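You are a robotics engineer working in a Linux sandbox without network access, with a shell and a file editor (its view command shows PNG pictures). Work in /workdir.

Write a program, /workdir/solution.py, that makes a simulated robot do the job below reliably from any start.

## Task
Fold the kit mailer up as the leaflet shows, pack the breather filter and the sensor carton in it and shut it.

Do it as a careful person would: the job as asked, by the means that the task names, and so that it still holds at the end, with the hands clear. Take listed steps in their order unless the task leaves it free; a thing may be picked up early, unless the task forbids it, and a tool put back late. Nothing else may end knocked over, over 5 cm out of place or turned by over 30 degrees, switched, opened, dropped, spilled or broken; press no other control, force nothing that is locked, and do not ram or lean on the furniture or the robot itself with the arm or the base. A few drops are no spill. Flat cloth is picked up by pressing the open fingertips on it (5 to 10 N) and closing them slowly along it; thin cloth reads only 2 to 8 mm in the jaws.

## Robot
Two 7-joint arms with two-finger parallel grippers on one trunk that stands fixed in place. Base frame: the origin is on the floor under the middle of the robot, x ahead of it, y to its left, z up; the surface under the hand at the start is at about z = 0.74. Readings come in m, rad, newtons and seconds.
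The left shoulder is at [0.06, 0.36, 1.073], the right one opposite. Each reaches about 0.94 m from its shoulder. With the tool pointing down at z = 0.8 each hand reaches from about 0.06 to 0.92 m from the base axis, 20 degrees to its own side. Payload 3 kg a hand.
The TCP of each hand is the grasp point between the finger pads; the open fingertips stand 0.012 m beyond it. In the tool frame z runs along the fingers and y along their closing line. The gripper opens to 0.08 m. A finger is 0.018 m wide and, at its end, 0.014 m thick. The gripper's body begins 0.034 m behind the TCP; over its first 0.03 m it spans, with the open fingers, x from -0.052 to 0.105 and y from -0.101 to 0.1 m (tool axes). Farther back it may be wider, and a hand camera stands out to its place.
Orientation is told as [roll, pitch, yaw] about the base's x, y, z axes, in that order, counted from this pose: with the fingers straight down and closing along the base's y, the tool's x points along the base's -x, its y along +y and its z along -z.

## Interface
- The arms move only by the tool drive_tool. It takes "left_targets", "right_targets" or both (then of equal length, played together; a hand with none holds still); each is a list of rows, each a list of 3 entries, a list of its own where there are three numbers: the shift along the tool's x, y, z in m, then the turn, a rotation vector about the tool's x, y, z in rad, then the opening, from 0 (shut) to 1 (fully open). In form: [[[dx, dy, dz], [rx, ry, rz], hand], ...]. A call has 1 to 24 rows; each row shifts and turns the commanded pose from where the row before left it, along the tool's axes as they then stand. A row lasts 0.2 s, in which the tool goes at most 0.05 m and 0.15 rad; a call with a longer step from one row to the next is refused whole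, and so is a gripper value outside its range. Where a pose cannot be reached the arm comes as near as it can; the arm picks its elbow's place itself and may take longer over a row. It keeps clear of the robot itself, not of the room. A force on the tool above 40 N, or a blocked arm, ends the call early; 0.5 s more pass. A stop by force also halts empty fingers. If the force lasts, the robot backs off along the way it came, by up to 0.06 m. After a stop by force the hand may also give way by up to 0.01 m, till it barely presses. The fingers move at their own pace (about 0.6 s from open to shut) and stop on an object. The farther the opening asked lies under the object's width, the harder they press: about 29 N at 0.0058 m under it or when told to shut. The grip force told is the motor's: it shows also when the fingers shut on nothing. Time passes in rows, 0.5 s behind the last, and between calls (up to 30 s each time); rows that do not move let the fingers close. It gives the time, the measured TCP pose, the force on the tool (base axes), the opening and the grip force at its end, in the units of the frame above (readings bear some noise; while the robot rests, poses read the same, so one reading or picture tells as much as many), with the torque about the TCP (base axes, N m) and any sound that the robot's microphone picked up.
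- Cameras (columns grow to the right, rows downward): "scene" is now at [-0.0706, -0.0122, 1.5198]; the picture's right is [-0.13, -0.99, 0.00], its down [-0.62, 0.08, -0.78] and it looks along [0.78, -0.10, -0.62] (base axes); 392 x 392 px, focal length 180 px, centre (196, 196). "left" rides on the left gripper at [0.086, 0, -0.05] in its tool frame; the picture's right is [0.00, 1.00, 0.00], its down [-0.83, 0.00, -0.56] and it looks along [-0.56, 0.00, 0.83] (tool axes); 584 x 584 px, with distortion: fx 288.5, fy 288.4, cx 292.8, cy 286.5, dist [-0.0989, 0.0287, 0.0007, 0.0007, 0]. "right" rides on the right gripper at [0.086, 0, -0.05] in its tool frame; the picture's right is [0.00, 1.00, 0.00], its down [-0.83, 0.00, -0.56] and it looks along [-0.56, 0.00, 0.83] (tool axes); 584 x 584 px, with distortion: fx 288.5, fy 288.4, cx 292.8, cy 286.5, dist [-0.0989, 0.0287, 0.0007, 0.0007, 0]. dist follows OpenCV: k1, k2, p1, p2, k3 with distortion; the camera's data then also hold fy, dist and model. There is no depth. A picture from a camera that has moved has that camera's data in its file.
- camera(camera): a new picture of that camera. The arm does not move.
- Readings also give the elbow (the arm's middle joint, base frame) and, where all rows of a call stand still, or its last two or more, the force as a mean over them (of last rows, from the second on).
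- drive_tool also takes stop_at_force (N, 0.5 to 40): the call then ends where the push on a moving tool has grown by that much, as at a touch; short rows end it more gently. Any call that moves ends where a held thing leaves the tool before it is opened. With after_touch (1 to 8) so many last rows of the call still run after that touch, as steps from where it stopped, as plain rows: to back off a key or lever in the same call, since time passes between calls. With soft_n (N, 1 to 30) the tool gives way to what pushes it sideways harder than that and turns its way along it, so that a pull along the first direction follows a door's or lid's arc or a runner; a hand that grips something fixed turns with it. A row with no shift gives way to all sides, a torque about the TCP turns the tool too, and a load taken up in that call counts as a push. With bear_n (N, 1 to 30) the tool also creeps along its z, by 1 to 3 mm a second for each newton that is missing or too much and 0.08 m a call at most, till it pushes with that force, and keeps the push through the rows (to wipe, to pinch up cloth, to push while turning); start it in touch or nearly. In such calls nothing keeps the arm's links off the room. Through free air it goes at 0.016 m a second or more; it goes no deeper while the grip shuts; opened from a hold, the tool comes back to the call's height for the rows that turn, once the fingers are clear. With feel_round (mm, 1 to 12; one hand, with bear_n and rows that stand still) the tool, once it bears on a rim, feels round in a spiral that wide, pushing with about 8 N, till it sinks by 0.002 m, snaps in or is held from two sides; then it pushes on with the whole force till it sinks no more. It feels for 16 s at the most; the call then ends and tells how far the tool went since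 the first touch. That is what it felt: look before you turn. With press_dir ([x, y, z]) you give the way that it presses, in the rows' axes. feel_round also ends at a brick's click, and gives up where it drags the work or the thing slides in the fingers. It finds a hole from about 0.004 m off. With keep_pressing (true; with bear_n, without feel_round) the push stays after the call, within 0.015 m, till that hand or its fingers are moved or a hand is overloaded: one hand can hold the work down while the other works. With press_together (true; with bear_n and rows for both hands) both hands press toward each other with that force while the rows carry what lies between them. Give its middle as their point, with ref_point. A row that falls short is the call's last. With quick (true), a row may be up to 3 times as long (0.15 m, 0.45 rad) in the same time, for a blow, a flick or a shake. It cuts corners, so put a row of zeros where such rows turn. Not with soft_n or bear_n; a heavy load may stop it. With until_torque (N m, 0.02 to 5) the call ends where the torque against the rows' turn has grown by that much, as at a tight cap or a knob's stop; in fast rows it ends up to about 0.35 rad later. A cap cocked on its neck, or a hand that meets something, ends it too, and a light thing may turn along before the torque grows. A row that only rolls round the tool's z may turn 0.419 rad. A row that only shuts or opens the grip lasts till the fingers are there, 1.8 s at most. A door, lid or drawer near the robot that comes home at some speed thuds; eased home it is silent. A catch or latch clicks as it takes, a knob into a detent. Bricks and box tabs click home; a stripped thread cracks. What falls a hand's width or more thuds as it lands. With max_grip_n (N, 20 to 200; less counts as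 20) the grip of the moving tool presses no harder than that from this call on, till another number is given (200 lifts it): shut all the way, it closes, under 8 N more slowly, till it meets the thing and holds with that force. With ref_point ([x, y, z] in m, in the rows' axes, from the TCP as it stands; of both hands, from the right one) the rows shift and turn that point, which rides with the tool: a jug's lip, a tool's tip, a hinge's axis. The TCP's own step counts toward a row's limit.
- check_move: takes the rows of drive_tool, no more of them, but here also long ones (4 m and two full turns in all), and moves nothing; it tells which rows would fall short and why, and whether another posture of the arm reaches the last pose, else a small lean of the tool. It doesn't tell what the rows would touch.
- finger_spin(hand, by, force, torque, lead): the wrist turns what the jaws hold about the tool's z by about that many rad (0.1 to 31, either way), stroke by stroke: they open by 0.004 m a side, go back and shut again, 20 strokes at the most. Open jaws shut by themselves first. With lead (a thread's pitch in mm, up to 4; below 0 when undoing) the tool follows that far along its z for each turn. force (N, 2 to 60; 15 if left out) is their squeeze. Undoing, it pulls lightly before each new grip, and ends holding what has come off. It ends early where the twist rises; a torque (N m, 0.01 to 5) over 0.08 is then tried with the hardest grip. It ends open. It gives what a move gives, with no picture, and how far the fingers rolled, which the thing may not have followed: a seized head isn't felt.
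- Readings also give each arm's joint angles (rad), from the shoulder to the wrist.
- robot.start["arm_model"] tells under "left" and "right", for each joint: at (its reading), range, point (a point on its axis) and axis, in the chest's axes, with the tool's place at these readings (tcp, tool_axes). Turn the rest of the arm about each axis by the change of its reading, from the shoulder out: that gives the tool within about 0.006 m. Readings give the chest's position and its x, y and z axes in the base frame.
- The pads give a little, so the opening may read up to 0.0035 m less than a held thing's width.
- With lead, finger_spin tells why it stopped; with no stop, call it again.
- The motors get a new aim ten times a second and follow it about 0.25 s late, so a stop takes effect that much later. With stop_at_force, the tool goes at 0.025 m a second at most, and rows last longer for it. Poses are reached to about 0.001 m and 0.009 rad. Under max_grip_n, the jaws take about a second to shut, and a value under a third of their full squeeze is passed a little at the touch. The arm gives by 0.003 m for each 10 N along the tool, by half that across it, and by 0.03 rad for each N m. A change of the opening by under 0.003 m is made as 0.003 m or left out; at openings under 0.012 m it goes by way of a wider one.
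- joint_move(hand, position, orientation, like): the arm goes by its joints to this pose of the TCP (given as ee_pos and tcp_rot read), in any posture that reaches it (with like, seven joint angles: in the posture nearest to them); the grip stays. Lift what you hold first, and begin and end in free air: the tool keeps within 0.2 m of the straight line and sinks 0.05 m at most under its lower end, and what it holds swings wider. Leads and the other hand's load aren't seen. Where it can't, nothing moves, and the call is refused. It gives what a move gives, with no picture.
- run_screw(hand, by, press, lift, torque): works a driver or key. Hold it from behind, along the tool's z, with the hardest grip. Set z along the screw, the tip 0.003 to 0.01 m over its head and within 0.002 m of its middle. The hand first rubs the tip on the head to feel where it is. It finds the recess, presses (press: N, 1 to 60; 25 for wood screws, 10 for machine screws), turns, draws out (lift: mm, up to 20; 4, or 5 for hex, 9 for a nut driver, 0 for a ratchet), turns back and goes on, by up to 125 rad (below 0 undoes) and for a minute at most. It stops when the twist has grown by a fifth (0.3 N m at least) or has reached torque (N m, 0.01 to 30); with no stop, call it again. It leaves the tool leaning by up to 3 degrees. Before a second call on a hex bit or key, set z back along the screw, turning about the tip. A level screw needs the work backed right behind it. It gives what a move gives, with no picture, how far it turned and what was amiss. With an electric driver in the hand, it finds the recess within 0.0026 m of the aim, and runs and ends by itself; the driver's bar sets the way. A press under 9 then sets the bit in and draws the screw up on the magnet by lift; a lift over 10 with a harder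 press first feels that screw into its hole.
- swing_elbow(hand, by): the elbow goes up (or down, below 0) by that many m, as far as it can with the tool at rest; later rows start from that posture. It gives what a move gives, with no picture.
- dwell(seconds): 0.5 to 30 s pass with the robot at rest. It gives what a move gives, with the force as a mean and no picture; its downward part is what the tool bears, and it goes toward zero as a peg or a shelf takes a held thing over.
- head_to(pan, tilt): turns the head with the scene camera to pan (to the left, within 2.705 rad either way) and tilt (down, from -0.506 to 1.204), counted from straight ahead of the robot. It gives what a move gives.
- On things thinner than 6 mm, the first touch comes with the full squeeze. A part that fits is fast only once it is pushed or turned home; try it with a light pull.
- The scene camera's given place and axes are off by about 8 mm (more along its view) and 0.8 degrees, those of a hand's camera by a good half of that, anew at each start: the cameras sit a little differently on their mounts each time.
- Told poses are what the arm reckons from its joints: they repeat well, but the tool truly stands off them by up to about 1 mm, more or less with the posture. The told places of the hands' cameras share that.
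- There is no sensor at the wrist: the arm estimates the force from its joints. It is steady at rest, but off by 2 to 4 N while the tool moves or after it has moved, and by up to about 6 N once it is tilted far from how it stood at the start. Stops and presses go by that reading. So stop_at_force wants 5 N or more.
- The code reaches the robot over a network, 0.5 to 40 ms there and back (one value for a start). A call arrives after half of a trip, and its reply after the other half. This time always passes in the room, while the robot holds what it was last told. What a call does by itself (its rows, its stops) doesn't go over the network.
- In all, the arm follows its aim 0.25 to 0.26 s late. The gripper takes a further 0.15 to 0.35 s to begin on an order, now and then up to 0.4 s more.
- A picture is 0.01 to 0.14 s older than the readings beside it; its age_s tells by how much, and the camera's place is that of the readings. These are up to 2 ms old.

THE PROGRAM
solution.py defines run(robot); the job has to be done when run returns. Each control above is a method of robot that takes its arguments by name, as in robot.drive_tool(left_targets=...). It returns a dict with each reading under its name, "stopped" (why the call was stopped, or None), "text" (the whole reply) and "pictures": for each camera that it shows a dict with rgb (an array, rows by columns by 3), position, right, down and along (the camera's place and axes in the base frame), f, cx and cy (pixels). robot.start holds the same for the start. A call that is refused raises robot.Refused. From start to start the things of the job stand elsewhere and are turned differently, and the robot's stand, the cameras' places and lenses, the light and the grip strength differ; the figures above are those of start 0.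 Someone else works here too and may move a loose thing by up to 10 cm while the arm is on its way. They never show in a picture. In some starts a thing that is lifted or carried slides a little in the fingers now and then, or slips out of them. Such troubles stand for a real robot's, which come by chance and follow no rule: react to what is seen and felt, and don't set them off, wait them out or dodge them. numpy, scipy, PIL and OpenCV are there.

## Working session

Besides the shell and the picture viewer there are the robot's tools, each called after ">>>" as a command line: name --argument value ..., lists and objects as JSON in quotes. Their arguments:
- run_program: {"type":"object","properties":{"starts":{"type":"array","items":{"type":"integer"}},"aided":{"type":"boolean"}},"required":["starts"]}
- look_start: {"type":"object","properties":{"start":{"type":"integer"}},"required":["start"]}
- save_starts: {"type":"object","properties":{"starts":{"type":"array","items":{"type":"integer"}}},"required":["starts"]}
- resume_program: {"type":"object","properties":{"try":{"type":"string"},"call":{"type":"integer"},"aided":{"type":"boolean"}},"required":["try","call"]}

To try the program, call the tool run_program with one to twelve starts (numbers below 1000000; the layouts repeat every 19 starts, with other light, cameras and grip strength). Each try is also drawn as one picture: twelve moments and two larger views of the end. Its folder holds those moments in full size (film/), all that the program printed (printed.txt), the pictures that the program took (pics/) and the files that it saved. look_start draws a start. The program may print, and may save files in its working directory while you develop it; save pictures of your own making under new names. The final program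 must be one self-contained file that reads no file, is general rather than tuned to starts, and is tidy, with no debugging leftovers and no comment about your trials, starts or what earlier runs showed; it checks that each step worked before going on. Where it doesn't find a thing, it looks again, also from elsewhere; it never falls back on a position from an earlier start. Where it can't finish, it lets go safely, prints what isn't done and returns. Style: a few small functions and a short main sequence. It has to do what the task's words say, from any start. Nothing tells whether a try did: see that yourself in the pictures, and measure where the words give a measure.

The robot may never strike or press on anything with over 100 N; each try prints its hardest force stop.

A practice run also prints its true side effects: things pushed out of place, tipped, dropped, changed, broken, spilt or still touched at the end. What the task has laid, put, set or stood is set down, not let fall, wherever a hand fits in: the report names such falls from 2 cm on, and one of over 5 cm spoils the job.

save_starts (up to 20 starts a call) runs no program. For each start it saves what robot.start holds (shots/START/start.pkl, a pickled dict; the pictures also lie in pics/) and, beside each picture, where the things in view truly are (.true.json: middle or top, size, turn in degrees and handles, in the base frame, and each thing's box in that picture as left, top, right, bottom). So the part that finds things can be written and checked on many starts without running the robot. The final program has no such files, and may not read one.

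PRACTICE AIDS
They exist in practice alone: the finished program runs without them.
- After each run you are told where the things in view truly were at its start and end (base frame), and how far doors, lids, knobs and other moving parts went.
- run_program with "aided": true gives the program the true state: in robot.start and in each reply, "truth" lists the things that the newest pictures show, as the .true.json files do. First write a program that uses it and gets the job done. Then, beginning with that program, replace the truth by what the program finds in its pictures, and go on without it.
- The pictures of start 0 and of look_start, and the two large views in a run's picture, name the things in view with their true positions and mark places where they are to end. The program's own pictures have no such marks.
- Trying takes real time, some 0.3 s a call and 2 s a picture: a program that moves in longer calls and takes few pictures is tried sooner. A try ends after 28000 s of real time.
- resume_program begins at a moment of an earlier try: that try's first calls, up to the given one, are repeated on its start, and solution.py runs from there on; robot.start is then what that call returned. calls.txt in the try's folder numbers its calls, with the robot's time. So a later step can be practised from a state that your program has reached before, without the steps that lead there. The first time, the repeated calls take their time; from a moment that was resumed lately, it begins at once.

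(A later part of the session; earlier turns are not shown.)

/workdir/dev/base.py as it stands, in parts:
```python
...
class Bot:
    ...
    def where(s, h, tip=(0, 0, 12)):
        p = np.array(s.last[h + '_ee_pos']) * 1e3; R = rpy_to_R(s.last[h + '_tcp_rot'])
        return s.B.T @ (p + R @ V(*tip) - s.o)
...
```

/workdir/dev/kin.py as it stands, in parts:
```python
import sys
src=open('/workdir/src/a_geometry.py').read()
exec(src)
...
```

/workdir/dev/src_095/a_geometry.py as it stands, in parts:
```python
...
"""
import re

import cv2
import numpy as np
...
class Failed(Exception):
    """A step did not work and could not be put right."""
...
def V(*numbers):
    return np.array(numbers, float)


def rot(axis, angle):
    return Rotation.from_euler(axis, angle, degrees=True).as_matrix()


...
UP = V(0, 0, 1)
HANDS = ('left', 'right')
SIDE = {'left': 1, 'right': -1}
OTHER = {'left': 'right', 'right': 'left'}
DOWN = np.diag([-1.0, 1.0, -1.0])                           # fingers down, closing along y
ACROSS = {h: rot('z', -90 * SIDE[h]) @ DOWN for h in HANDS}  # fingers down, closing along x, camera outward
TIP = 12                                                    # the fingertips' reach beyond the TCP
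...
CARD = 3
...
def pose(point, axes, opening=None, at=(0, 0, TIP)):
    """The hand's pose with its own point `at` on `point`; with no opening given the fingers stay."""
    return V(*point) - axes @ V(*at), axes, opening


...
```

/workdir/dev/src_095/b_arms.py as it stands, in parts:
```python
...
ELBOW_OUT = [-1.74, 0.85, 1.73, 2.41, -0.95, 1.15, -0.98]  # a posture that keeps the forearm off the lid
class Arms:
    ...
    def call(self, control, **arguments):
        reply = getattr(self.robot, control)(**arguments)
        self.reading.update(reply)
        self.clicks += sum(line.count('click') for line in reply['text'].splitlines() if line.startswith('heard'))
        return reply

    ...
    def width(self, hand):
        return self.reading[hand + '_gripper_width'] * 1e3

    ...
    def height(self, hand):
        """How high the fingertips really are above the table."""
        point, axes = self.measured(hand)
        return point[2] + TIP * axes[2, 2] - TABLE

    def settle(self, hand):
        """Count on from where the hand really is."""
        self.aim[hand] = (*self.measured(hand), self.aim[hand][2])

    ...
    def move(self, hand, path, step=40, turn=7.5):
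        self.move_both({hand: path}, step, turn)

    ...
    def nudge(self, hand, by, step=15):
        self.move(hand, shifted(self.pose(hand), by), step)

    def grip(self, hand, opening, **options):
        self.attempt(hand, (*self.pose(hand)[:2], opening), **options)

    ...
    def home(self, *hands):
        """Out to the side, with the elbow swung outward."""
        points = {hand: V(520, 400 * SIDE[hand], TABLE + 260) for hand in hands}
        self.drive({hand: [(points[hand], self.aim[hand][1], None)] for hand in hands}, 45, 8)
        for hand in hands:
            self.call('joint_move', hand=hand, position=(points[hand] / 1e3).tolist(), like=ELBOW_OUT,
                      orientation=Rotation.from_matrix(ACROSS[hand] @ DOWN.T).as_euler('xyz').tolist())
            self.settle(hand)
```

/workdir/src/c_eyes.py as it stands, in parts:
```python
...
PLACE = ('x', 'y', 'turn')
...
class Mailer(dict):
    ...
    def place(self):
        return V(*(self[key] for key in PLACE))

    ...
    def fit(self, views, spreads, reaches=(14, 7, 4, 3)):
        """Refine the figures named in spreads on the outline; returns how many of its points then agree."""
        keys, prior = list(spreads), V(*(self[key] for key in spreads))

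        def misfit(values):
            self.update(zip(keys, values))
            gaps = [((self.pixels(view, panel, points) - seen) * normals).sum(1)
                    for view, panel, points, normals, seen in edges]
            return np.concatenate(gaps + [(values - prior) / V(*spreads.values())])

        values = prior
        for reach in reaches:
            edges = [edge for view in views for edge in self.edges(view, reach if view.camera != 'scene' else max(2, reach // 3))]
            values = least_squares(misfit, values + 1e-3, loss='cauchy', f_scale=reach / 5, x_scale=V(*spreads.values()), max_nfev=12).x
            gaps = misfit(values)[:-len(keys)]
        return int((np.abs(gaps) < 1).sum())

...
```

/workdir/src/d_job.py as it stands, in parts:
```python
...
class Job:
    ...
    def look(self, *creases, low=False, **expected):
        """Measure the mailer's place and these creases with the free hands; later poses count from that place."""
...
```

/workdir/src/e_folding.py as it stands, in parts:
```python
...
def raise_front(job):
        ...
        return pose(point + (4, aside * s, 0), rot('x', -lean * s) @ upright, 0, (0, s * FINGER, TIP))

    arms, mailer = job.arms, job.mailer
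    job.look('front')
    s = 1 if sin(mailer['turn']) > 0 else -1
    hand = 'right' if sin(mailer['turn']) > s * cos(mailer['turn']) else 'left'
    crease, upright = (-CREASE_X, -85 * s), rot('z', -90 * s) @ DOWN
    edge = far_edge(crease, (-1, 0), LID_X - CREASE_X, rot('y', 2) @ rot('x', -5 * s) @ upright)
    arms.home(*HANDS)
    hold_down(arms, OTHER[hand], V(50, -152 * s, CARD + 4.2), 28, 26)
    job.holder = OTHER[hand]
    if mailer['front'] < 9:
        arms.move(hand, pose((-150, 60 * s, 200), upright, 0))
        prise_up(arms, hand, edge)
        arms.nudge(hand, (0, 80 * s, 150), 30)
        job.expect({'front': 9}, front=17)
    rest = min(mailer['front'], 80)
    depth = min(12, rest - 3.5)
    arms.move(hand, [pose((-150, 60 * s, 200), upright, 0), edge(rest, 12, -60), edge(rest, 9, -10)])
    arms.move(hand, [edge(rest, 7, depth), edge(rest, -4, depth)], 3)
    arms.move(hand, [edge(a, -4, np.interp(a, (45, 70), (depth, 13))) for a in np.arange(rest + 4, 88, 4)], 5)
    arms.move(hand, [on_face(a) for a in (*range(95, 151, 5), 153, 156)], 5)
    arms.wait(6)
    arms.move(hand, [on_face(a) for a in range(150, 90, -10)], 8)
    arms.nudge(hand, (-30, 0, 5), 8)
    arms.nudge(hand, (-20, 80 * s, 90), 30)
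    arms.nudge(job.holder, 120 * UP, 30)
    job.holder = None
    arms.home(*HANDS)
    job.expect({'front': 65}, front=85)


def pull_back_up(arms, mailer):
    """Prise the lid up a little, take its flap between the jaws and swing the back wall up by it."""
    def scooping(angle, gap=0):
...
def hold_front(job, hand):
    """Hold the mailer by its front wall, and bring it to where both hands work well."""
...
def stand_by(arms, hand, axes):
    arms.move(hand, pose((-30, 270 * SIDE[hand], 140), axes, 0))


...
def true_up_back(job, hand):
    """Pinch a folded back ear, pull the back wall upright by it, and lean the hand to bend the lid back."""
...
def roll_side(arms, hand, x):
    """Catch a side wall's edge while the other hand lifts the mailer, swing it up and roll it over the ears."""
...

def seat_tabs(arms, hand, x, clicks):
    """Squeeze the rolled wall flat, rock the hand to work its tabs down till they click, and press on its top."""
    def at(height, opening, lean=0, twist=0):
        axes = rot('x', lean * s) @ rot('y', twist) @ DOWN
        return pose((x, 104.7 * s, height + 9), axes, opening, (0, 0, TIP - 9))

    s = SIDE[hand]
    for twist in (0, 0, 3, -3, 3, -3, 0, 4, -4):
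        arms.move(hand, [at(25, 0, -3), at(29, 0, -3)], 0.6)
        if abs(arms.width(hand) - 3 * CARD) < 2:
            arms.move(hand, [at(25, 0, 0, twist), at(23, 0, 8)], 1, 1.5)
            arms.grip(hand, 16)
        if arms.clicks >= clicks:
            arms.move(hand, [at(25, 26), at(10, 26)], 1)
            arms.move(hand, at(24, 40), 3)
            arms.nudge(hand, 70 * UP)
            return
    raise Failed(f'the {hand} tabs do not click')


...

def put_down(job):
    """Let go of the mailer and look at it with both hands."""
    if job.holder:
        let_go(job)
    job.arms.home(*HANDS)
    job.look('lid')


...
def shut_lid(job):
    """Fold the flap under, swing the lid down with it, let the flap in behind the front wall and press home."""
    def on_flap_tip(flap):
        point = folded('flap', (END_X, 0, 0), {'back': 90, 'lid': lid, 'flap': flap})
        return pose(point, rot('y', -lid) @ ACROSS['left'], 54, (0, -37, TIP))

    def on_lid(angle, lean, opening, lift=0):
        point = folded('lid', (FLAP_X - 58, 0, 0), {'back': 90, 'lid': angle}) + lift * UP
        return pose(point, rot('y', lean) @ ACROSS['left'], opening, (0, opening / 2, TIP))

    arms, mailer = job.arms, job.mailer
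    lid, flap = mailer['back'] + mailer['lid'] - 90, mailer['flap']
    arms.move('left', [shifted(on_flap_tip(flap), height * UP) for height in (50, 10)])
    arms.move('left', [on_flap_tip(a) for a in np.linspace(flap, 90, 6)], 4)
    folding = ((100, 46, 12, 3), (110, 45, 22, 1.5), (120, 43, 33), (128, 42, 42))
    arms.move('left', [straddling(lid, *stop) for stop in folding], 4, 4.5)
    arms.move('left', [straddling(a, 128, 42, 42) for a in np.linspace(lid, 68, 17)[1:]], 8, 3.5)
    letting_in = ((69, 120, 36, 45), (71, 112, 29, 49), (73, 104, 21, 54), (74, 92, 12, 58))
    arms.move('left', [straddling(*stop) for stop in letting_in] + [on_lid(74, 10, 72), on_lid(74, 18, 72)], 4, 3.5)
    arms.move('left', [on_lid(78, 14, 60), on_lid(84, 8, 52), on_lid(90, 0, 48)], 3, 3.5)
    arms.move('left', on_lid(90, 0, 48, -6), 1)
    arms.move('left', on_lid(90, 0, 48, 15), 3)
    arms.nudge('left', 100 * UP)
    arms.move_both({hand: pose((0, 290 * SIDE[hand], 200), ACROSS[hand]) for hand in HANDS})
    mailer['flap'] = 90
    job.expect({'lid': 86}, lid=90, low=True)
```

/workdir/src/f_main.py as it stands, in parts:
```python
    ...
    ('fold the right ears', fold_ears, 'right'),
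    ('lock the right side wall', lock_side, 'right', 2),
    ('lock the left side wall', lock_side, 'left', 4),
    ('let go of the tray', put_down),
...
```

```bash
cd /workdir; cat dev/x.py; cat lg sm; ls runs | tail -20; grep -n "" runs/112_start17/log.txt | sed -n '/== 8/,/== 9/p' | cut -c1-200 | head -70
```

```text
def seat_only(job, hand, clicks):
    arms = job.arms
    job.mailer.update(zip(PLACE, (511.8, 12.9, 0.9))); arms.place = job.mailer.place(); arms.settle(hand); arms.aim[hand] = (*arms.aim[hand][:2], 16)
    def at(height, opening, lean=0, twist=0):
        axes = rot('x', lean * s) @ rot('y', twist) @ DOWN
        return pose((x, 104.7 * s, height + 9), axes, opening, (0, 0, TIP - 9))
    s, x = SIDE[hand], -35
    for lean in (8, 12, 16, 16):
        arms.move(hand, [at(25, 0, -3), at(29, 0, -3)], 0.6)
        if abs(arms.width(hand) - 3 * CARD) < 2:
            arms.move(hand, [at(25, 0, 0), at(23, 0, lean)], 1, 1.5)
            arms.grip(hand, 16)
        if arms.clicks >= clicks: break
    arms.move(hand, [at(25, 26), at(10, 26)], 1)
    arms.move(hand, at(24, 40), 3)
STEPS = STEPS[:8] + (('side', seat_only, 'right', 2),) + STEPS[9:]
#!/bin/bash
cd /workdir; for D in $(ls -d runs/* | tail -${1:-1}); do echo $D; cat $D/log.txt | cut -c1-${2:-220}; grep -A12 Traceback $D/printed.txt; done
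#!/bin/bash
# sm N [pattern]: summary of the last N run folders
cd /workdir; for D in $(ls -d runs/* | tail -${1:-1}); do echo "# $D"; grep " ! \|PRINT\|DONE\|WITHDRAW.*x\|${2:-####}" $D/log.txt | grep -v "heard: click\|roll_side.*held thing left" | cut -c1-${3:-170}; grep "^==" $D/log.txt | tail -1; grep -A12 Traceback $D/printed.txt; done
105_start7
106_start18
107_start18
108_start18
109_start18
110_start18
111_start18
112_start1
112_start17
112_start3
112_start4
112_start6
112_start7
113_start1
114_start17
115_start4
116_start4
117_start4
118_start17
119_start17
74:== 8 lock the right side wall call 222 t=478
75:  225 true_up_back:917 rbe=89 r[  30. -105.   42.] F[-1.  4.  1.] w3/36
76:  226 true_up_back:918 back=81 l[-64.  61.  41.] F[-1.  1. 20.] w3/36 r[  25. -105.   38.] F[-0.  2. 12.] w3/36
77:  227 true_up_back:920 back=73 r[  26. -105.   43.] F[-4. -0. 34.] w3/36 NEAR r.link/flap -25 NEAR r.body/rw -15 NEAR r.link/lid -28 NEAR r.link/rw -36
78:  228 true_up_back:921 back=92 r[  20. -105.   27.] F[-2.  5.  6.] w3/36
79:  231 true_up_back:924 rbe=85 back=86 r[  19. -105.   29.] F[-1.  0.  1.] NEAR r.link/flap -17
80:  232 true_up_back:925 lid=-2 r[   2. -107.  100.] F[ 0. -1.  1.]
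81:  236 LOOK [511.8  12.9   0.9] err [-2.4 -1.3  0.4] back=85(86) lid=1(-2) n=306 2s
82:  238 roll_side:951 front=83 back=83 l[-65.  63.  57.] F[ 1. -1. -1.] w3/36 r[ -35. -269.    1.] F[-0.  1.  4.]
83:  240 roll_side:953 ro=3 front=90 l[-65.  63.  41.] F[-3.  5. 21.] w3/36 r[ -35. -251.    4.] F[ 1. -2.  0.]
84:  241 roll_side:954 ri=14 rt=51 ro=47 l[-65.  63.  41.] F[-2.  5. 20.] w3/36 r[ -34. -140.  105.] F[-1. -0.  1.]
85:  242 roll_side:955 ri=11 rt=57 ro=64 l[-64.  63.  41.] F[-2.  5. 21.] w3/36 r[ -34. -105.  108.] F[ 1. -1.  2.]
86:  244 roll_side:957 ri=18 rbe=89 rt=83 ro=75 l[-65.  63.  41.] F[-1.  4. 20.] w3/35 r[ -34. -101.   72.] F[1. 1. 5.]
87:  245 roll_side:958 ri=76 rt=67 ro=87 rfe=89 back=87 l[-65.  63.  41.] F[-1.  4. 21.] w3/36 r[-35. -96.  28.] F[1. 1. 2.]
88:  246 roll_side:959 ri=96 rt=75 r[ -35. -102.   24.] F[-0.  9.  1.] w18/4
89:  247 seat_tabs:970 ri=114 rt=66 ro=90 @[512.2  12.    0. ] r[ -36. -104.   26.] F[ 0.  9. -5.] w9/36
90:  248 seat_tabs:972 ri=103 rt=77 r[ -34. -106.   24.] F[-1.  3.  6.] w10/36
91:  250 seat_tabs:970 ri=115 rt=65 r[ -35. -105.   25.] F[ 1.  9. -6.] w9/36
92:  251 seat_tabs:972 ri=105 rt=76 r[ -34. -106.   24.] F[-1.  5.  3.] w10/36
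93:  253 seat_tabs:970 ri=114 rt=66 r[ -36. -105.   25.] F[ 0.  6. -8.] w9/36
94:  254 seat_tabs:972 ri=106 rt=74 r[ -35. -107.   23.] F[1. 3. 2.] w10/36
95:  256 seat_tabs:970 ri=119 rt=60 r[ -35. -105.   26.] F[ 1. 11. -7.] w9/36
96:  257 seat_tabs:972 ri=111 rt=69 r[ -34. -107.   24.] F[-0.  5.  2.] w10/37
97:  259 seat_tabs:970 ri=116 rt=64 r[ -36. -105.   26.] F[-1.  8. -3.] w9/36
98:  260 seat_tabs:972 ri=110 rt=70 r[ -35. -107.   25.] F[-0.  4.  6.] w10/36
99:  261 seat_tabs:973 rt=67 r[ -35. -106.   25.] F[0. 1. 0.]
100:  262 seat_tabs:970 ri=120 rt=59 r[ -36. -105.   27.] F[ 0.  8. -7.] w9/36
101:  263 seat_tabs:972 ri=112 rt=68 r[ -34. -107.   25.] F[-1.  5.  3.] w10/36
102:  264 seat_tabs:973 rt=65 r[ -34. -106.   25.] F[-1.  1.  3.]
103:  265 seat_tabs:970 ri=120 rt=59 r[ -36. -105.   27.] F[-1.  8. -5.] w9/36
104:  266 seat_tabs:972 ri=112 rt=68 r[ -34. -107.   25.] F[0. 4. 2.] w10/36
105:  268 seat_tabs:970 ri=120 rt=59 r[ -36. -105.   27.] F[-1.  9. -7.] w9/36
106:  269 seat_tabs:972 ri=114 rt=66 r[ -34. -107.   26.] F[-1.  4.  6.] w10/35
107:  271 seat_tabs:970 ri=120 rt=59 r[ -36. -105.   28.] F[ 1.  9. -2.] w9/36
108:  272 seat_tabs:972 ri=115 rt=64 r[ -34. -107.   26.] F[1. 5. 3.] w10/36
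109:PRINT lock the right side wall: the right tabs do not click
110:  273 WITHDRAW
111:  274 withdraw:1099 ri=109 @[513.2   9.4   0.5] l[-64.  60.  40.] F[-1. -1.  0.]
112:  276 withdraw:1103 ri=105 front=83 @[470.4 -26.8   8.4] t49 r[ -32. -125.  268.] F[ 1. -0.  0.]
113:  277 home:251 back=83 @[ 512.2 -312.7    2.9] t48 l[ 15. 387. 242.] F[-1. -1.  1.] r[   6. -410.  255.] F[-0.  0.  1.] w17/3
114:  280 views_from:473 ri=70 rbe=85 rt=39 ro=51 back=76 @[ 461.8 -355.7  104.8] t76 l[ 30. 189. 379.] F[-1. -0.  1.] r[  30. -190.  380.] F[0. 0. 0.]
115:  291 LOOK [511.8  12.9   0.9] err [  50.   368.6 -103.9] front=90(83) back=85(76) lid=1(-0) flap=-2(1) lfe=130(89) lbe=87(85) rfe=90(87) rbe=90(85) n=30 15s
116:PRINT lock the right side wall: the mailer cannot be made out
117:  291 WITHDRAW
118:  306 LOOK [511.8  12.9   0.9] err [  50.   368.6 -103.9] front=90(83) back=85(76) lid=1(-0) flap=-2(1) lfe=130(89) lbe=87(85) rfe=90(87) rbe=90(85) n=10 15s
119:PRINT lock the right side wall: the mailer cannot be made out
120:  306 WITHDRAW
121:  321 LOOK [511.8  12.9   0.9] err [  50.   368.6 -103.9] front=90(83) back=85(76) lid=1(-0) flap=-2(1) lfe=130(89) lbe=87(85) rfe=90(87) rbe=90(85) n=29 14s
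122:PRINT lock the right side wall: the mailer cannot be made out
123:  321 WITHDRAW
124:GAVE UP
```

```bash
cd /workdir; sed -n '/== 8/,/== 10/p' runs/112_start6/log.txt | cut -c1-200 | head -70; cat runs/119*/log.txt | cut -c1-200
```

```text
== 8 lock the right side wall call 241 t=517
  244 true_up_back:917 rbe=90 r[  27. -104.   41.] F[-2.  4. -1.] w3/38
  245 true_up_back:918 back=82 r[  23. -104.   38.] F[2. 2. 6.] w3/38
  246 true_up_back:920 back=73 r[  25. -104.   43.] F[-4. -3. 30.] w3/38 NEAR r.link/flap -23 NEAR r.link/lid -28 NEAR r.body/rw -17 NEAR r.link/rw -37
  247 true_up_back:921 back=92 @[514.6  15.6   1.3] r[  19. -104.   28.] F[-2.  5.  2.] w3/38
  250 true_up_back:924 rbe=84 back=87 r[  19. -104.   30.] F[-1.  1. -5.] NEAR r.link/flap -15
  251 true_up_back:925 lid=-2 r[   0. -106.  101.] F[ 1.  1. -4.]
  255 LOOK [513.9  14.7   1. ] err [-0.3 -0.5  0. ] back=86(87) lid=-1(-2) n=293 2s
  257 roll_side:951 back=83 front=83 @[511.8  16.6   0.7] t7 l[-68.  62.  60.] F[1. 0. 0.] w3/38 r[ -35. -267.    2.] F[ 0.  2. -3.]
  259 roll_side:953 rt=3 ro=4 ri=3 front=90 l[-68.  63.  44.] F[-2.  7. 23.] w3/38 r[ -36. -251.    5.] F[ 1. -4. -3.]
  260 roll_side:954 rt=15 ro=70 ri=8 l[-68.  63.  44.] F[-2.  6. 23.] w3/38 r[ -36. -139.  106.] F[-3. -2. -2.]
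  261 roll_side:955 rbe=91 ro=90 l[-68.  62.  44.] F[-2.  7. 23.] w3/38 r[ -36. -104.  109.] F[-1. -1. -3.]
  263 roll_side:957 rt=73 ri=13 l[-68.  62.  44.] F[-2.  5. 23.] w3/38 r[ -36. -101.   71.] F[ 1. -0. -0.]
  264 roll_side:958 rt=98 ri=40 l[-68.  62.  44.] F[-2.  5. 22.] w3/38 r[-36. -94.  31.] F[-0.  1.  0.]
  265 roll_side:959 rt=81 ri=86 back=86 rfe=90 l[-68.  60.  44.] F[-1. -1. 22.] w3/38 r[ -36. -101.   27.] F[ 2.  8. -1.] w18/14
  266 seat_tabs:970 rt=77 ri=104 @[512.4  14.2   0.2] r[ -37. -105.   27.] F[ 1.  6. -8.] w9/36
  267 ! seat_tabs:972 heard: click, click
  267 seat_tabs:972 rt=87 ri=93 r[ -35. -106.   26.] F[-0.  2.  4.] w10/38
  269 seat_tabs:975 rt=90 ri=90 r[ -35. -104.   20.] F[-7. -0. 23.]
  275 LOOK [513.5  15.1   0.7] err [0.3 0.4 0.1] lid=-4(-2) n=230 2s
== 9 lock the left side wall call 275 t=594
  286 LOOK [513.3  15.7   1.2] err [ 0.7 -0.1  0.4] back=88(88) lid=-2(-2) n=282 2s
  291 roll_side:953 li=4 lt=4 lo=4 l[-34. 251.   6.] F[-0.  5. -1.] r[-67. -63.  43.] F[-3. -9. 19.] w3/38
  292 roll_side:954 lbe=88 lt=7 lo=76 l[-36. 138. 107.] F[ 2.  0. -3.]
  293 roll_side:955 li=10 lt=12 lo=90 l[-35. 103. 110.] F[-1.  4.  0.]
  294 roll_side:956 li=7 lt=16 l[-35. 131. 110.] F[-2. -1.  2.]
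  295 roll_side:957 li=13 lt=72 l[-35. 101.  72.] F[ 2. -1.  1.]
  296 roll_side:958 li=34 lt=100 l[-35.  93.  32.] F[ 0. -1.  4.]
  297 ! roll_side:959 stopped in row 12 (left hand): the held thing left the tool
  297 roll_side:959 li=51 l[-35.  94.  27.] F[ 1. -1.  2.]
  298 roll_side:959 li=73 lt=91 @[513.2  16.6   1.1] l[-34. 101.  26.] F[ 1. -5.  3.] w20/27 r[-66. -60.  43.] F[-3. -0. 14.] w3/38
  299 seat_tabs:970 li=101 lt=72 l[-34. 104.  28.] F[ 0.  0. -3.] w13/24
  300 seat_tabs:970 li=106 l[-35. 105.  27.] F[ 3.  1. -7.] w9/35
  301 ! seat_tabs:972 heard: click, click
  301 seat_tabs:972 li=98 lt=83 l[-33. 106.  27.] F[-0.  9.  9.] w10/38
  302 seat_tabs:973 back=89 l[-35. 105.  24.] F[-0. -0.  1.]
  303 seat_tabs:975 li=90 lt=90 l[-34. 103.  20.] F[-5.  3. 25.]
  309 LOOK [515.2  15.9   1.6] err [ 0.4 -0.5  0.4] lid=-2(-1) n=253 2s
== 10 let go of the tray call 309 t=667
== 8 side call 222 t=563
  223 seat_only:1265 ri=108 rt=72 @[512.2  11.8  -0. ] r[ -36. -105.   28.] F[ 1.  3. -1.] w10/36
  224 ! seat_only:1267 heard: click, click
  224 seat_only:1267 ri=100 rt=80 r[ -34. -105.   25.] F[0. 2. 4.] w10/36
  225 seat_only:1268 r[ -34. -105.   25.] F[ 0. -1.  1.]
  226 seat_only:1270 ri=91 rt=89 @[512.6  14.    0.2] r[ -34. -104.   20.] F[-4.  0. 27.]
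  227 seat_only:1271 r[ -35. -105.   24.] F[-0.  0.  2.]
== 9 lock the left side wall call 227 t=576
```

```bash
cd /workdir; cat > dev/x.py <<'E'
def seat_only(job, hand, clicks):
    arms = job.arms
    job.mailer.update(zip(PLACE, (511.8, 12.9 - 2.5, 0.9))); arms.place = job.mailer.place(); arms.settle(hand); arms.aim[hand] = (*arms.aim[hand][:2], 16)
    def at(height, opening, lean=0):
        return pose((x, 104.7 * s, height + 9), rot('x', lean * s) @ DOWN, opening, (0, 0, TIP - 9))
    s, x = SIDE[hand], -35
    for lean, low in ((2, 25), (2, 25), (8, 23), (13, 22), (18, 21), (18, 17)):
        arms.move(hand, [at(25, 0, -3), at(29, 0, -3)], 0.6)
        if abs(arms.width(hand) - 3 * CARD) < 2:
            arms.move(hand, [at(25, 0, 0), at(low, 0, lean)], 1, 1.5)
            arms.grip(hand, 16)
        if arms.clicks >= clicks: break
    arms.move(hand, [at(25, 26), at(10, 26)], 1)
    arms.move(hand, at(24, 40), 3)
STEPS = STEPS[:8] + (('side', seat_only, 'right', 2),) + STEPS[9:]
E
./mk2 from=112_start17:8 v=side last=9 extra=dev/x.py; cat runs/119*/calls.txt | tail -12 | cut -c1-150; cat runs/118*/log.txt | cut -c1-160
```

```text
resume at call 222
252 549.0 s drive_tool
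253 551.7 s drive_tool
254 554.4 s drive_tool
255 556.5 s drive_tool
256 559.2 s drive_tool
257 562.0 s drive_tool
258 563.4 s drive_tool
259 565.7 s drive_tool
260 568.3 s drive_tool
261 569.9 s drive_tool
262 574.0 s drive_tool
263 575.5 s drive_tool
== 8 side call 222 t=535
  223 seat_only:1265 ri=106 rt=74 @[512.4  12.4   0.3] r[ -35. -104.   28.] F[ 1.  2. -1.] w10/36
  224 ! seat_only:1267 heard: click, click
  224 seat_only:1267 ri=99 rt=81 r[ -34. -105.   26.] F[0. 1. 9.] w10/36
  225 seat_only:1268 back=88 r[ -34. -105.   25.] F[1. 1. 1.]
  226 seat_only:1270 ri=90 rt=89 r[ -34. -103.   20.] F[-5.  0. 26.]
  227 seat_only:1271 r[ -35. -105.   25.] F[1. 1. 1.]
== 9 lock the left side wall call 227 t=547
```

>>> resume_program --try "112_start17" --call 258 --aided true

```text
start 17: the program ran to its end; ended at 589 s after 11 calls; force stops 0; side effects: sk box front is still touched; picture: runs/120_start17/film.png
truly, at the start (base frame, m): kit mailer middle [0.47, -0.099, 0.741], turned 35.0 degrees; breather filter middle [0.738, 0.15, 0.76], turned -76.0 degrees; kit mailer inside top [0.467, -0.095, 0.743], turned 35.0 degrees; sensor carton middle [0.493, -0.381, 0.754], turned 135.0 degrees; kit mailer right inner wall middle [0.641, 0.021, 0.741], turned to 0.0 degrees (shut 90.0, open 0.0); kit mailer right back ear middle [0.525, 0.058, 0.741], turned to 0.0 degrees (shut 90.0, open 0.0); kit mailer right lid wing middle [0.457, 0.131, 0.741], turned to 0.0 degrees (shut 90.0, open 0.0); kit mailer right wall top middle [0.613, 0.001, 0.741], turned to 0.0 degrees (shut 90.0, open 0.0); kit mailer left front ear middle [0.414, -0.255, 0.741], turned to -0.0 degrees (shut 90.0, open 0.0); kit mailer right outer wall middle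 [0.584, -0.019, 0.741], turned to 0.0 degrees (shut 90.0, open 0.0); kit mailer front wall middle [0.525, -0.179, 0.741], turned to 0.0 degrees (shut 90.0, open 0.0); label roll middle [0.93, 0.31, 0.77], turned -90.0 degrees; kit mailer left outer wall middle [0.355, -0.179, 0.741], turned to 0.0 degrees (shut 90.0, open 0.0); kit mailer left wall top middle [0.326, -0.198, 0.741], turned to 0.0 degrees (shut 90.0, open 0.0); kit mailer right front ear middle [0.635, -0.101, 0.741], turned to -0.0 degrees (shut 90.0, open 0.0); kit mailer left inner wall middle [0.298, -0.218, 0.741], turned to 0.0 degrees (shut 90.0, open 0.0)
truly, at the end (base frame, m): kit mailer middle [0.513, 0.013, 0.742], turned -90.0 degrees; kit mailer inside top [0.517, 0.013, 0.743], turned -90.0 degrees; sensor carton middle [0.592, -0.428, 0.754], turned 180.0 degrees; kit mailer right front ear middle [0.476, -0.092, 0.773], turned to 89.6 degrees (shut 90.0, open 0.0); kit mailer right outer wall middle [0.513, -0.095, 0.774], turned to 89.6 degrees (shut 90.0, open 0.0); kit mailer right inner wall middle [0.513, -0.088, 0.775], turned to 91.1 degrees (shut 90.0, open 0.0); kit mailer right wall top middle [0.513, -0.091, 0.806], turned to 88.2 degrees (shut 90.0, open 0.0); kit mailer left front ear middle [0.476, 0.118, 0.772], turned to 90.0 degrees (shut 90.0, open 0.0); kit mailer front wall middle [0.446, 0.013, 0.773], turned to 89.7 degrees (shut 90.0, open 0.0); kit mailer right back ear middle [0.551, -0.091, 0.774], turned to 89.6 degrees (shut 90.0, open 0.0); kit mailer left outer wall middle [0.512, 0.153, 0.742], turned to 0.8 degrees (shut 90.0, open 0.0); kit mailer left back ear middle [0.55, 0.121, 0.773], turned to 85.1 degrees (shut 90.0, open 0.0); kit mailer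 right lid wing middle [0.587, -0.106, 0.872], turned to -1.3 degrees (shut 90.0, open 0.0); kit mailer back wall middle [0.58, 0.014, 0.774], turned to 87.9 degrees (shut 90.0, open 0.0); kit mailer left inner wall middle [0.512, 0.223, 0.743], turned to 0.0 degrees (shut 90.0, open 0.0); kit mailer lid middle [0.586, 0.014, 0.87], turned to -1.7 degrees (shut 90.0, open 0.0)
truly, parts that move: kit mailer right inner wall turns from 90 (shut) to 0 (open) degrees: 0 at the start, 0 to 111.4 on the way, 91.1 at the end; kit mailer right back ear turns from 90 (shut) to 0 (open) degrees: 0 at the start, 0 to 90 on the way, 89.6 at the end; kit mailer right lid wing turns from 90 (shut) to 0 (open) degrees: 0 at the start, -1.3 to 0 on the way, -1.3 at the end; kit mailer right wall top turns from 90 (shut) to 0 (open) degrees: 0 at the start, 0 to 89.1 on the way, 88.2 at the end; kit mailer left front ear turns from 90 (shut) to 0 (open) degrees: -0 at the start, -0 to 90 on the way, 90 at the end; kit mailer right outer wall turns from 90 (shut) to 0 (open) degrees: 0 at the start, 0 to 90.4 on the way, 89.6 at the end; kit mailer front wall turns from 90 (shut) to 0 (open) degrees: 0 at the start, 0 to 90 on the way, 89.7 at the end; kit mailer left outer wall turns from 90 (shut) to 0 (open) degrees: 0 at the start, 0 to 0.9 on the way, 0.8 at the end
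```

```bash
cd /workdir; ./lg 1 180
```

```text
runs/120_start17
== 8 side call 222 t=563
  223 seat_only:1264 ri=111 rt=69 @[512.2  10.6  -0.1] r[ -35. -103.   28.] F[ 0.  6. -3.] w10/36
  224 seat_only:1266 ri=107 rt=73 r[ -35. -103.   26.] F[0. 5. 2.] w9/36
  225 seat_only:1267 @[512.6  13.4   0.3] r[ -35. -102.   26.] F[-0.  0.  1.]
  226 seat_only:1264 rt=76 @[512.2  10.2   0. ] r[ -35. -103.   28.] F[-0.  6. -4.] w10/36
  227 seat_only:1266 ri=101 rt=80 r[ -34. -104.   26.] F[1. 6. 1.] w9/36
  228 seat_only:1267 @[512.8  13.4   0.1] r[ -35. -103.   26.] F[0. 0. 1.]
  229 seat_only:1264 ri=105 rt=75 @[512.6  10.2   0.2] r[ -35. -103.   28.] F[-0.  6. -1.] w10/36
  230 ! seat_only:1266 heard: click, click
  230 seat_only:1266 ri=99 rt=81 @[513.2  12.4   0.5] r[ -34. -104.   26.] F[0. 2. 6.] w10/35
  231 seat_only:1267 r[ -34. -103.   26.] F[-0. -0.  1.]
  232 seat_only:1269 ri=91 rt=89 r[ -34. -104.   20.] F[-6. -0. 27.]
  233 seat_only:1270 r[ -35. -105.   25.] F[-1.  1.  1.]
== 9 lock the left side wall call 233 t=589
```

```bash
cd /workdir; cat > dev/x.py <<'E'
def seat_only(job, hand, clicks):
    arms = job.arms
    job.mailer.update(zip(PLACE, (511.8, 12.9 - 1.5, 0.9))); arms.place = job.mailer.place(); arms.settle(hand); arms.aim[hand] = (*arms.aim[hand][:2], 16)
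    def at(height, opening, lean=0):
        return pose((x, 104.7 * s, height + 9), rot('x', lean * s) @ DOWN, opening, (0, 0, TIP - 9))
    s, x = SIDE[hand], -35
    for k in range(2):
        arms.move(hand, [at(25, 0, 6), at(25, 0, 6)], 0.6)
        arms.move(hand, at(30, 0, -8), 1, 1.5)
        arms.grip(hand, 16)
    for lean, low in ((8, 23), (14, 22), (20, 21), (20, 17)):
        arms.move(hand, [at(25, 0, -3), at(29, 0, -3)], 0.6)
        if abs(arms.width(hand) - 3 * CARD) < 2:
            arms.move(hand, [at(25, 0, 0), at(low, 0, lean)], 1, 1.5)
            arms.grip(hand, 16)
        if arms.clicks >= clicks and lean > 14: break
    arms.move(hand, [at(25, 26), at(10, 26)], 1)
    arms.move(hand, at(24, 40), 3)
STEPS = STEPS[:8] + (('side', seat_only, 'right', 2),) + STEPS[9:]
E
./mk2 from=112_start17:8 v=side last=9 extra=dev/x.py
```

```text
resume at call 222
```

>>> resume_program --try "112_start17" --call 258 --aided true

```text
start 17: the program ran to its end; ended at 608 s after 17 calls; force stops 0; side effects: sk box front is still touched; picture: runs/121_start17/film.png
truly, at the start (base frame, m): kit mailer middle [0.47, -0.099, 0.741], turned 35.0 degrees; breather filter middle [0.738, 0.15, 0.76], turned -76.0 degrees; kit mailer inside top [0.467, -0.095, 0.743], turned 35.0 degrees; sensor carton middle [0.493, -0.381, 0.754], turned 135.0 degrees; kit mailer right inner wall middle [0.641, 0.021, 0.741], turned to 0.0 degrees (shut 90.0, open 0.0); kit mailer right back ear middle [0.525, 0.058, 0.741], turned to 0.0 degrees (shut 90.0, open 0.0); kit mailer right lid wing middle [0.457, 0.131, 0.741], turned to 0.0 degrees (shut 90.0, open 0.0); kit mailer right wall top middle [0.613, 0.001, 0.741], turned to 0.0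 degrees (shut 90.0, open 0.0); kit mailer left front ear middle [0.414, -0.255, 0.741], turned to -0.0 degrees (shut 90.0, open 0.0); kit mailer right outer wall middle [0.584, -0.019, 0.741], turned to 0.0 degrees (shut 90.0, open 0.0); kit mailer front wall middle [0.525, -0.179, 0.741], turned to 0.0 degrees (shut 90.0, open 0.0); label roll middle [0.93, 0.31, 0.77], turned -90.0 degrees; kit mailer left outer wall middle [0.355, -0.179, 0.741], turned to 0.0 degrees (shut 90.0, open 0.0); kit mailer left wall top middle [0.326, -0.198, 0.741], turned to 0.0 degrees (shut 90.0, open 0.0); kit mailer right front ear middle [0.635, -0.101, 0.741], turned to -0.0 degrees (shut 90.0, open 0.0); kit mailer left inner wall middle [0.298, -0.218, 0.741], turned to 0.0 degrees (shut 90.0, open 0.0)
truly, at the end (base frame, m): kit mailer middle [0.513, 0.013, 0.742], turned -90.0 degrees; kit mailer inside top [0.517, 0.013, 0.743], turned -90.0 degrees; sensor carton middle [0.592, -0.428, 0.754], turned 180.0 degrees; kit mailer right front ear middle [0.477, -0.092, 0.772], turned to 89.6 degrees (shut 90.0, open 0.0); kit mailer right outer wall middle [0.513, -0.095, 0.774], turned to 89.6 degrees (shut 90.0, open 0.0); kit mailer right inner wall middle [0.513, -0.088, 0.774], turned to 94.2 degrees (shut 90.0, open 0.0); kit mailer right wall top middle [0.513, -0.092, 0.805], turned to 85.2 degrees (shut 90.0, open 0.0); kit mailer left front ear middle [0.476, 0.118, 0.772], turned to 90.0 degrees (shut 90.0, open 0.0); kit mailer front wall middle [0.446, 0.013, 0.773], turned to 89.7 degrees (shut 90.0, open 0.0); kit mailer right back ear middle [0.551, -0.091, 0.773], turned to 89.6 degrees (shut 90.0, open 0.0); kit mailer left outer wall middle [0.512,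 0.153, 0.742], turned to 0.8 degrees (shut 90.0, open 0.0); kit mailer left back ear middle [0.55, 0.121, 0.773], turned to 85.1 degrees (shut 90.0, open 0.0); kit mailer right lid wing middle [0.586, -0.107, 0.871], turned to -1.3 degrees (shut 90.0, open 0.0); kit mailer back wall middle [0.581, 0.014, 0.773], turned to 88.1 degrees (shut 90.0, open 0.0); kit mailer left inner wall middle [0.512, 0.223, 0.743], turned to 0.0 degrees (shut 90.0, open 0.0); kit mailer lid middle [0.585, 0.014, 0.87], turned to -1.4 degrees (shut 90.0, open 0.0)
truly, parts that move: kit mailer right inner wall turns from 90 (shut) to 0 (open) degrees: 0 at the start, 0 to 119.4 on the way, 94.2 at the end; kit mailer right back ear turns from 90 (shut) to 0 (open) degrees: 0 at the start, 0 to 90.1 on the way, 89.6 at the end; kit mailer right lid wing turns from 90 (shut) to 0 (open) degrees: 0 at the start, -1.3 to 0 on the way, -1.3 at the end; kit mailer right wall top turns from 90 (shut) to 0 (open) degrees: 0 at the start, 0 to 86.3 on the way, 85.2 at the end; kit mailer left front ear turns from 90 (shut) to 0 (open) degrees: -0 at the start, -0 to 90 on the way, 90 at the end; kit mailer right outer wall turns from 90 (shut) to 0 (open) degrees: 0 at the start, 0 to 90.4 on the way, 89.6 at the end; kit mailer front wall turns from 90 (shut) to 0 (open) degrees: 0 at the start, 0 to 90 on the way, 89.7 at the end; kit mailer left outer wall turns from 90 (shut) to 0 (open) degrees: 0 at the start, 0 to 1 on the way, 0.8 at the end
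```

```bash
cd /workdir; ./lg 1 180
```

```text
runs/121_start17
== 8 side call 222 t=563
  223 seat_only:1264 @[512.4  12.    0.2] r[ -35. -104.   26.] F[0. 3. 4.] w10/36
  224 seat_only:1265 ri=119 rt=60 r[ -35. -103.   28.] F[-0.  6. -4.] w11/36
  225 seat_only:1266 ri=111 rt=64 r[ -36. -103.   28.] F[1. 3. 0.]
  226 ! seat_only:1264 heard: click, click
  226 seat_only:1264 ri=100 rt=80 r[ -34. -104.   26.] F[1. 3. 4.] w10/37
  227 seat_only:1265 ri=107 rt=73 r[ -35. -103.   28.] F[-1.  6.  2.] w11/36
  228 seat_only:1266 r[ -35. -103.   28.] F[-2.  1.  2.]
  229 seat_only:1268 r[ -35. -103.   28.] F[-0.  5.  2.] w10/36
  230 seat_only:1270 rt=76 r[ -34. -104.   26.] F[-2.  3.  6.] w10/36
  231 seat_only:1271 r[ -34. -102.   27.] F[-1.  0.  1.]
  232 seat_only:1268 ri=113 rt=67 r[ -35. -104.   28.] F[ 1.  4. -3.] w10/36
  233 ! seat_only:1270 heard: click, click
  233 seat_only:1270 ri=99 rt=82 r[ -34. -105.   24.] F[1. 3. 6.] w12/35
  234 ! seat_only:1271 right hand out of reach, approached as far as the arm can: row 1 (row 1: the arm can't take that pose from this posture; short by 0.0 m and 0.052 rad)
  234 seat_only:1271 r[ -33. -104.   26.] F[ 1. -0.  1.]
  235 seat_only:1268 ri=109 rt=71 r[ -35. -104.   27.] F[ 0.  6. -4.] w10/36
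  236 ! seat_only:1270 heard: click, click
  236 seat_only:1270 ri=96 rt=84 r[ -34. -106.   23.] F[-1.  4.  7.] w13/36
  237 seat_only:1271 r[ -34. -106.   23.] F[-0.  0.  1.]
  238 seat_only:1273 r[ -34. -103.   20.] F[-6. -3. 28.]
  239 seat_only:1274 r[ -35. -105.   23.] F[-0.  0.  2.]
== 9 lock the left side wall call 239 t=608
```

```bash
cd /workdir; cp -r src dev/src_121; python3 - <<'E'
import re
def sub(f, a, b):
    s = open(f).read(); assert s.count(a) == 1, (f, a, s.count(a)); open(f, 'w').write(s.replace(a, b))
f = 'src/e_folding.py'
s = open(f).read()
old = s[s.index('def seat_tabs'):s.index('def put_down')]
new = '''def seat_tabs(arms, hand, x):
    """Squeeze the rolled wall flat, rock the hand to work its two tabs down till they click, and press on its top."""
    def at(height, opening, lean=0):
        return pose((x, 104.7 * s, height + 9), rot('x', lean * s) @ DOWN, opening, (0, 0, TIP - 9))

    s = SIDE[hand]
    for rise, lean in ((4, 11), (4, 14), (0, 14)) * 3:
        arms.move(hand, [at(25, 0, -3), at(25 + rise, 0, -3)], 0.6)
        if abs(arms.width(hand) - 3 * CARD) < 2:
            arms.move(hand, [at(25, 0), at(22.5, 0, lean)], 1, 1.5)
            arms.grip(hand, 18)
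            if arms.clicks >= 2:
                arms.move(hand, [at(25, 26), at(10, 26)], 1)
                arms.move(hand, at(24, 40), 3)
                arms.nudge(hand, 70 * UP)
                return
    raise Failed(f'the {hand} tabs do not click')


def lock_side(job, hand):
    """Raise, roll and lock a side wall."""
    arms, mailer = job.arms, job.mailer
    creases = [f'{hand} {part}' for part in ('outer', 'top', 'inner')]
    if mailer[creases[0]] > 25:
        raise Failed(f'the {hand} wall stands half rolled')
    hold_front(job, OTHER[hand])
    stand_by(arms, hand, DOWN)
    for _ in range(3):
        if mailer['back'] < 83 or mailer['back'] + mailer['lid'] > 94:
            true_up_back(job, hand)
    mailer.update(dict.fromkeys(creases, 0))
    arms.clicks = 0
    roll_side(arms, hand, -35)
    seat_tabs(arms, hand, -35)
    stand_by(arms, hand, DOWN)
    mailer.update(dict.fromkeys(creases + ['back'], 90))
    job.look('lid')


'''
open(f, 'w').write(s.replace(old, new))
sub(f, """    lid, flap = mailer['back'] + mailer['lid'] - 90, mailer['flap']
""", """    lid, flap = mailer['back'] + mailer['lid'] - 90, mailer['flap']
    if lid > 25:
        raise Failed('the lid stands half shut')
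""")
f = 'src/f_main.py'
sub(f, "lock_side, 'right', 2)", "lock_side, 'right')")
sub(f, "lock_side, 'left', 4)", "lock_side, 'left')")
sub(f, """    job.holder = None
    for hand in HANDS:
        arms.settle(hand)
        if arms.reading[hand + '_gripper_force'] > 3:
            arms.grip(hand, min(80, arms.width(hand) + 20), max_grip_n=200)
        if arms.height(hand) < 270:
            start""", """    for hand in sorted(HANDS, key=lambda hand: hand == job.holder):
        arms.settle(hand)
        if arms.height(hand) < 270:
            if arms.width(hand) > 1:
                arms.grip(hand, min(80, arms.width(hand) + 25), max_grip_n=200)
            start""")
sub(f, """    arms.home(*HANDS)


def perform""", """    job.holder = None
    arms.home(*HANDS)


def perform""")
f = 'src/b_arms.py'
sub(f, """            self.call('joint_move', hand=hand, position=(points[hand] / 1e3).tolist(), like=ELBOW_OUT,
                      orientation=Rotation.from_matrix(ACROSS[hand] @ DOWN.T).as_euler('xyz').tolist())
""", """            with suppress(self.robot.Refused):
                self.call('joint_move', hand=hand, position=(points[hand] / 1e3).tolist(), like=ELBOW_OUT,
                          orientation=Rotation.from_matrix(ACROSS[hand] @ DOWN.T).as_euler('xyz').tolist())
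""")
sub('src/a_geometry.py', "import re\n", "import re\nfrom contextlib import suppress\n")
f = 'src/c_eyes.py'
sub(f, """        keys, prior = list(spreads), V(*(self[key] for key in spreads))
""", """        keys, prior, scale = list(spreads), V(*(self[key] for key in spreads)), V(*spreads.values())
""")
sub(f, "(values - prior) / V(*spreads.values())])", "(values - prior) / scale])")
sub(f, """            values = least_squares(misfit, values + 1e-3, loss='cauchy', f_scale=reach / 5, x_scale=V(*spreads.values()), max_nfev=12).x
""", """            values = least_squares(misfit, values + 1e-3, loss='cauchy', f_scale=reach / 5, x_scale=scale, max_nfev=12).x
            values = np.where(np.abs(values - prior) < 6 * scale, values, prior)
""")
E
cat dev/bench.py; ls runs/112_start6/*.pkl | head -50
```

```text
import sys,pickle,glob,time
exec(''.join(open(f).read() for f in sorted(glob.glob('/workdir/src/[a-c]*.py'))))
np.set_printoptions(suppress=True,precision=1)
def dplace(a,b):
    d=a-b; d[2]=(d[2]+180)%360-180; return d
ab = lambda n: ''.join(w[0] for w in n.split()) if ' ' in n else n
def old(m,views,creases):
    for span in (90,30):
        for key in creases: m.scan(views,key,span)
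        for key in PLACE: m.scan(views,key,span/3 if key=='turn' else span)
    return m,m.fit(views,{'x':15,'y':15,'turn':5,**dict.fromkeys(creases,8)})
def direct(m,views,creases):
    return m,m.fit(views,{'x':15,'y':15,'turn':5,**dict.fromkeys(creases,8)})
def loose(m,views,creases):
    sp={'x':15,'y':15,'turn':5,**{k:1.5 for k in PANELS if k in m},**dict.fromkeys(creases,8)}
    return m,m.fit(views,sp,(14,7,4,3,3))
def new(m,views,creases):
    return m,m.locate(views,creases)
def nob(m,views,creases):
    for c in ('left','right','scene'): m[c,'blur']=0
    return new(m,views,creases)
fs=[f for a in sys.argv[2:] for f in sorted(glob.glob(f'/workdir/runs/{a}*/look*.pkl'))]
for f in fs:
    L=pickle.load(open(f,'rb'))
    if L['place'] is None: continue
    views=[View(c,p) for c,p in L['pics']]
    line=f[14:-4].replace('_start','_').replace('/look',':')+f' v{len(views)}'
    for name in sys.argv[1].split(','):
        t=time.time(); m,n=globals()[name](Mailer(L['before']),views,L['creases'])
        line+=f" | {dplace(m.place(),L['place'])} n={n} "+' '.join(f"{ab(c)}{m[c]-L['A'].get(c,np.nan):+.0f}" for c in L['creases'])+f' {time.time()-t:.0f}s'
    print(line)
runs/112_start6/item011_left_320.pkl
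runs/112_start6/item011_left_507.pkl
runs/112_start6/item011_right_322.pkl
runs/112_start6/item011_right_508.pkl
runs/112_start6/item013_right_669.pkl
runs/112_start6/item015_right_695.pkl
runs/112_start6/item024_left_687.pkl
runs/112_start6/item026_left_603.pkl
runs/112_start6/item322_right_590.pkl
runs/112_start6/item324_right_504.pkl
runs/112_start6/item335_left_540.pkl
runs/112_start6/item337_left_590.pkl
runs/112_start6/item339_left_502.pkl
runs/112_start6/item350_left_540.pkl
runs/112_start6/look037.pkl
runs/112_start6/look057.pkl
runs/112_start6/look073.pkl
runs/112_start6/look091.pkl
runs/112_start6/look132.pkl
runs/112_start6/look142.pkl
runs/112_start6/look160.pkl
runs/112_start6/look171.pkl
runs/112_start6/look193.pkl
runs/112_start6/look203.pkl
runs/112_start6/look221.pkl
runs/112_start6/look230.pkl
runs/112_start6/look237.pkl
runs/112_start6/look241.pkl
runs/112_start6/look255.pkl
runs/112_start6/look275.pkl
runs/112_start6/look286.pkl
runs/112_start6/look309.pkl
runs/112_start6/look320.pkl
runs/112_start6/look335.pkl
runs/112_start6/look350.pkl
runs/112_start6/look384.pkl
runs/112_start6/look399.pkl
runs/112_start6/state0.pkl
runs/112_start6/state1.pkl
runs/112_start6/state10.pkl
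runs/112_start6/state11.pkl
runs/112_start6/state12.pkl
runs/112_start6/state13.pkl
runs/112_start6/state14.pkl
runs/112_start6/state2.pkl
runs/112_start6/state3.pkl
runs/112_start6/state4.pkl
runs/112_start6/state5.pkl
runs/112_start6/state6.pkl
runs/112_start6/state7.pkl
```

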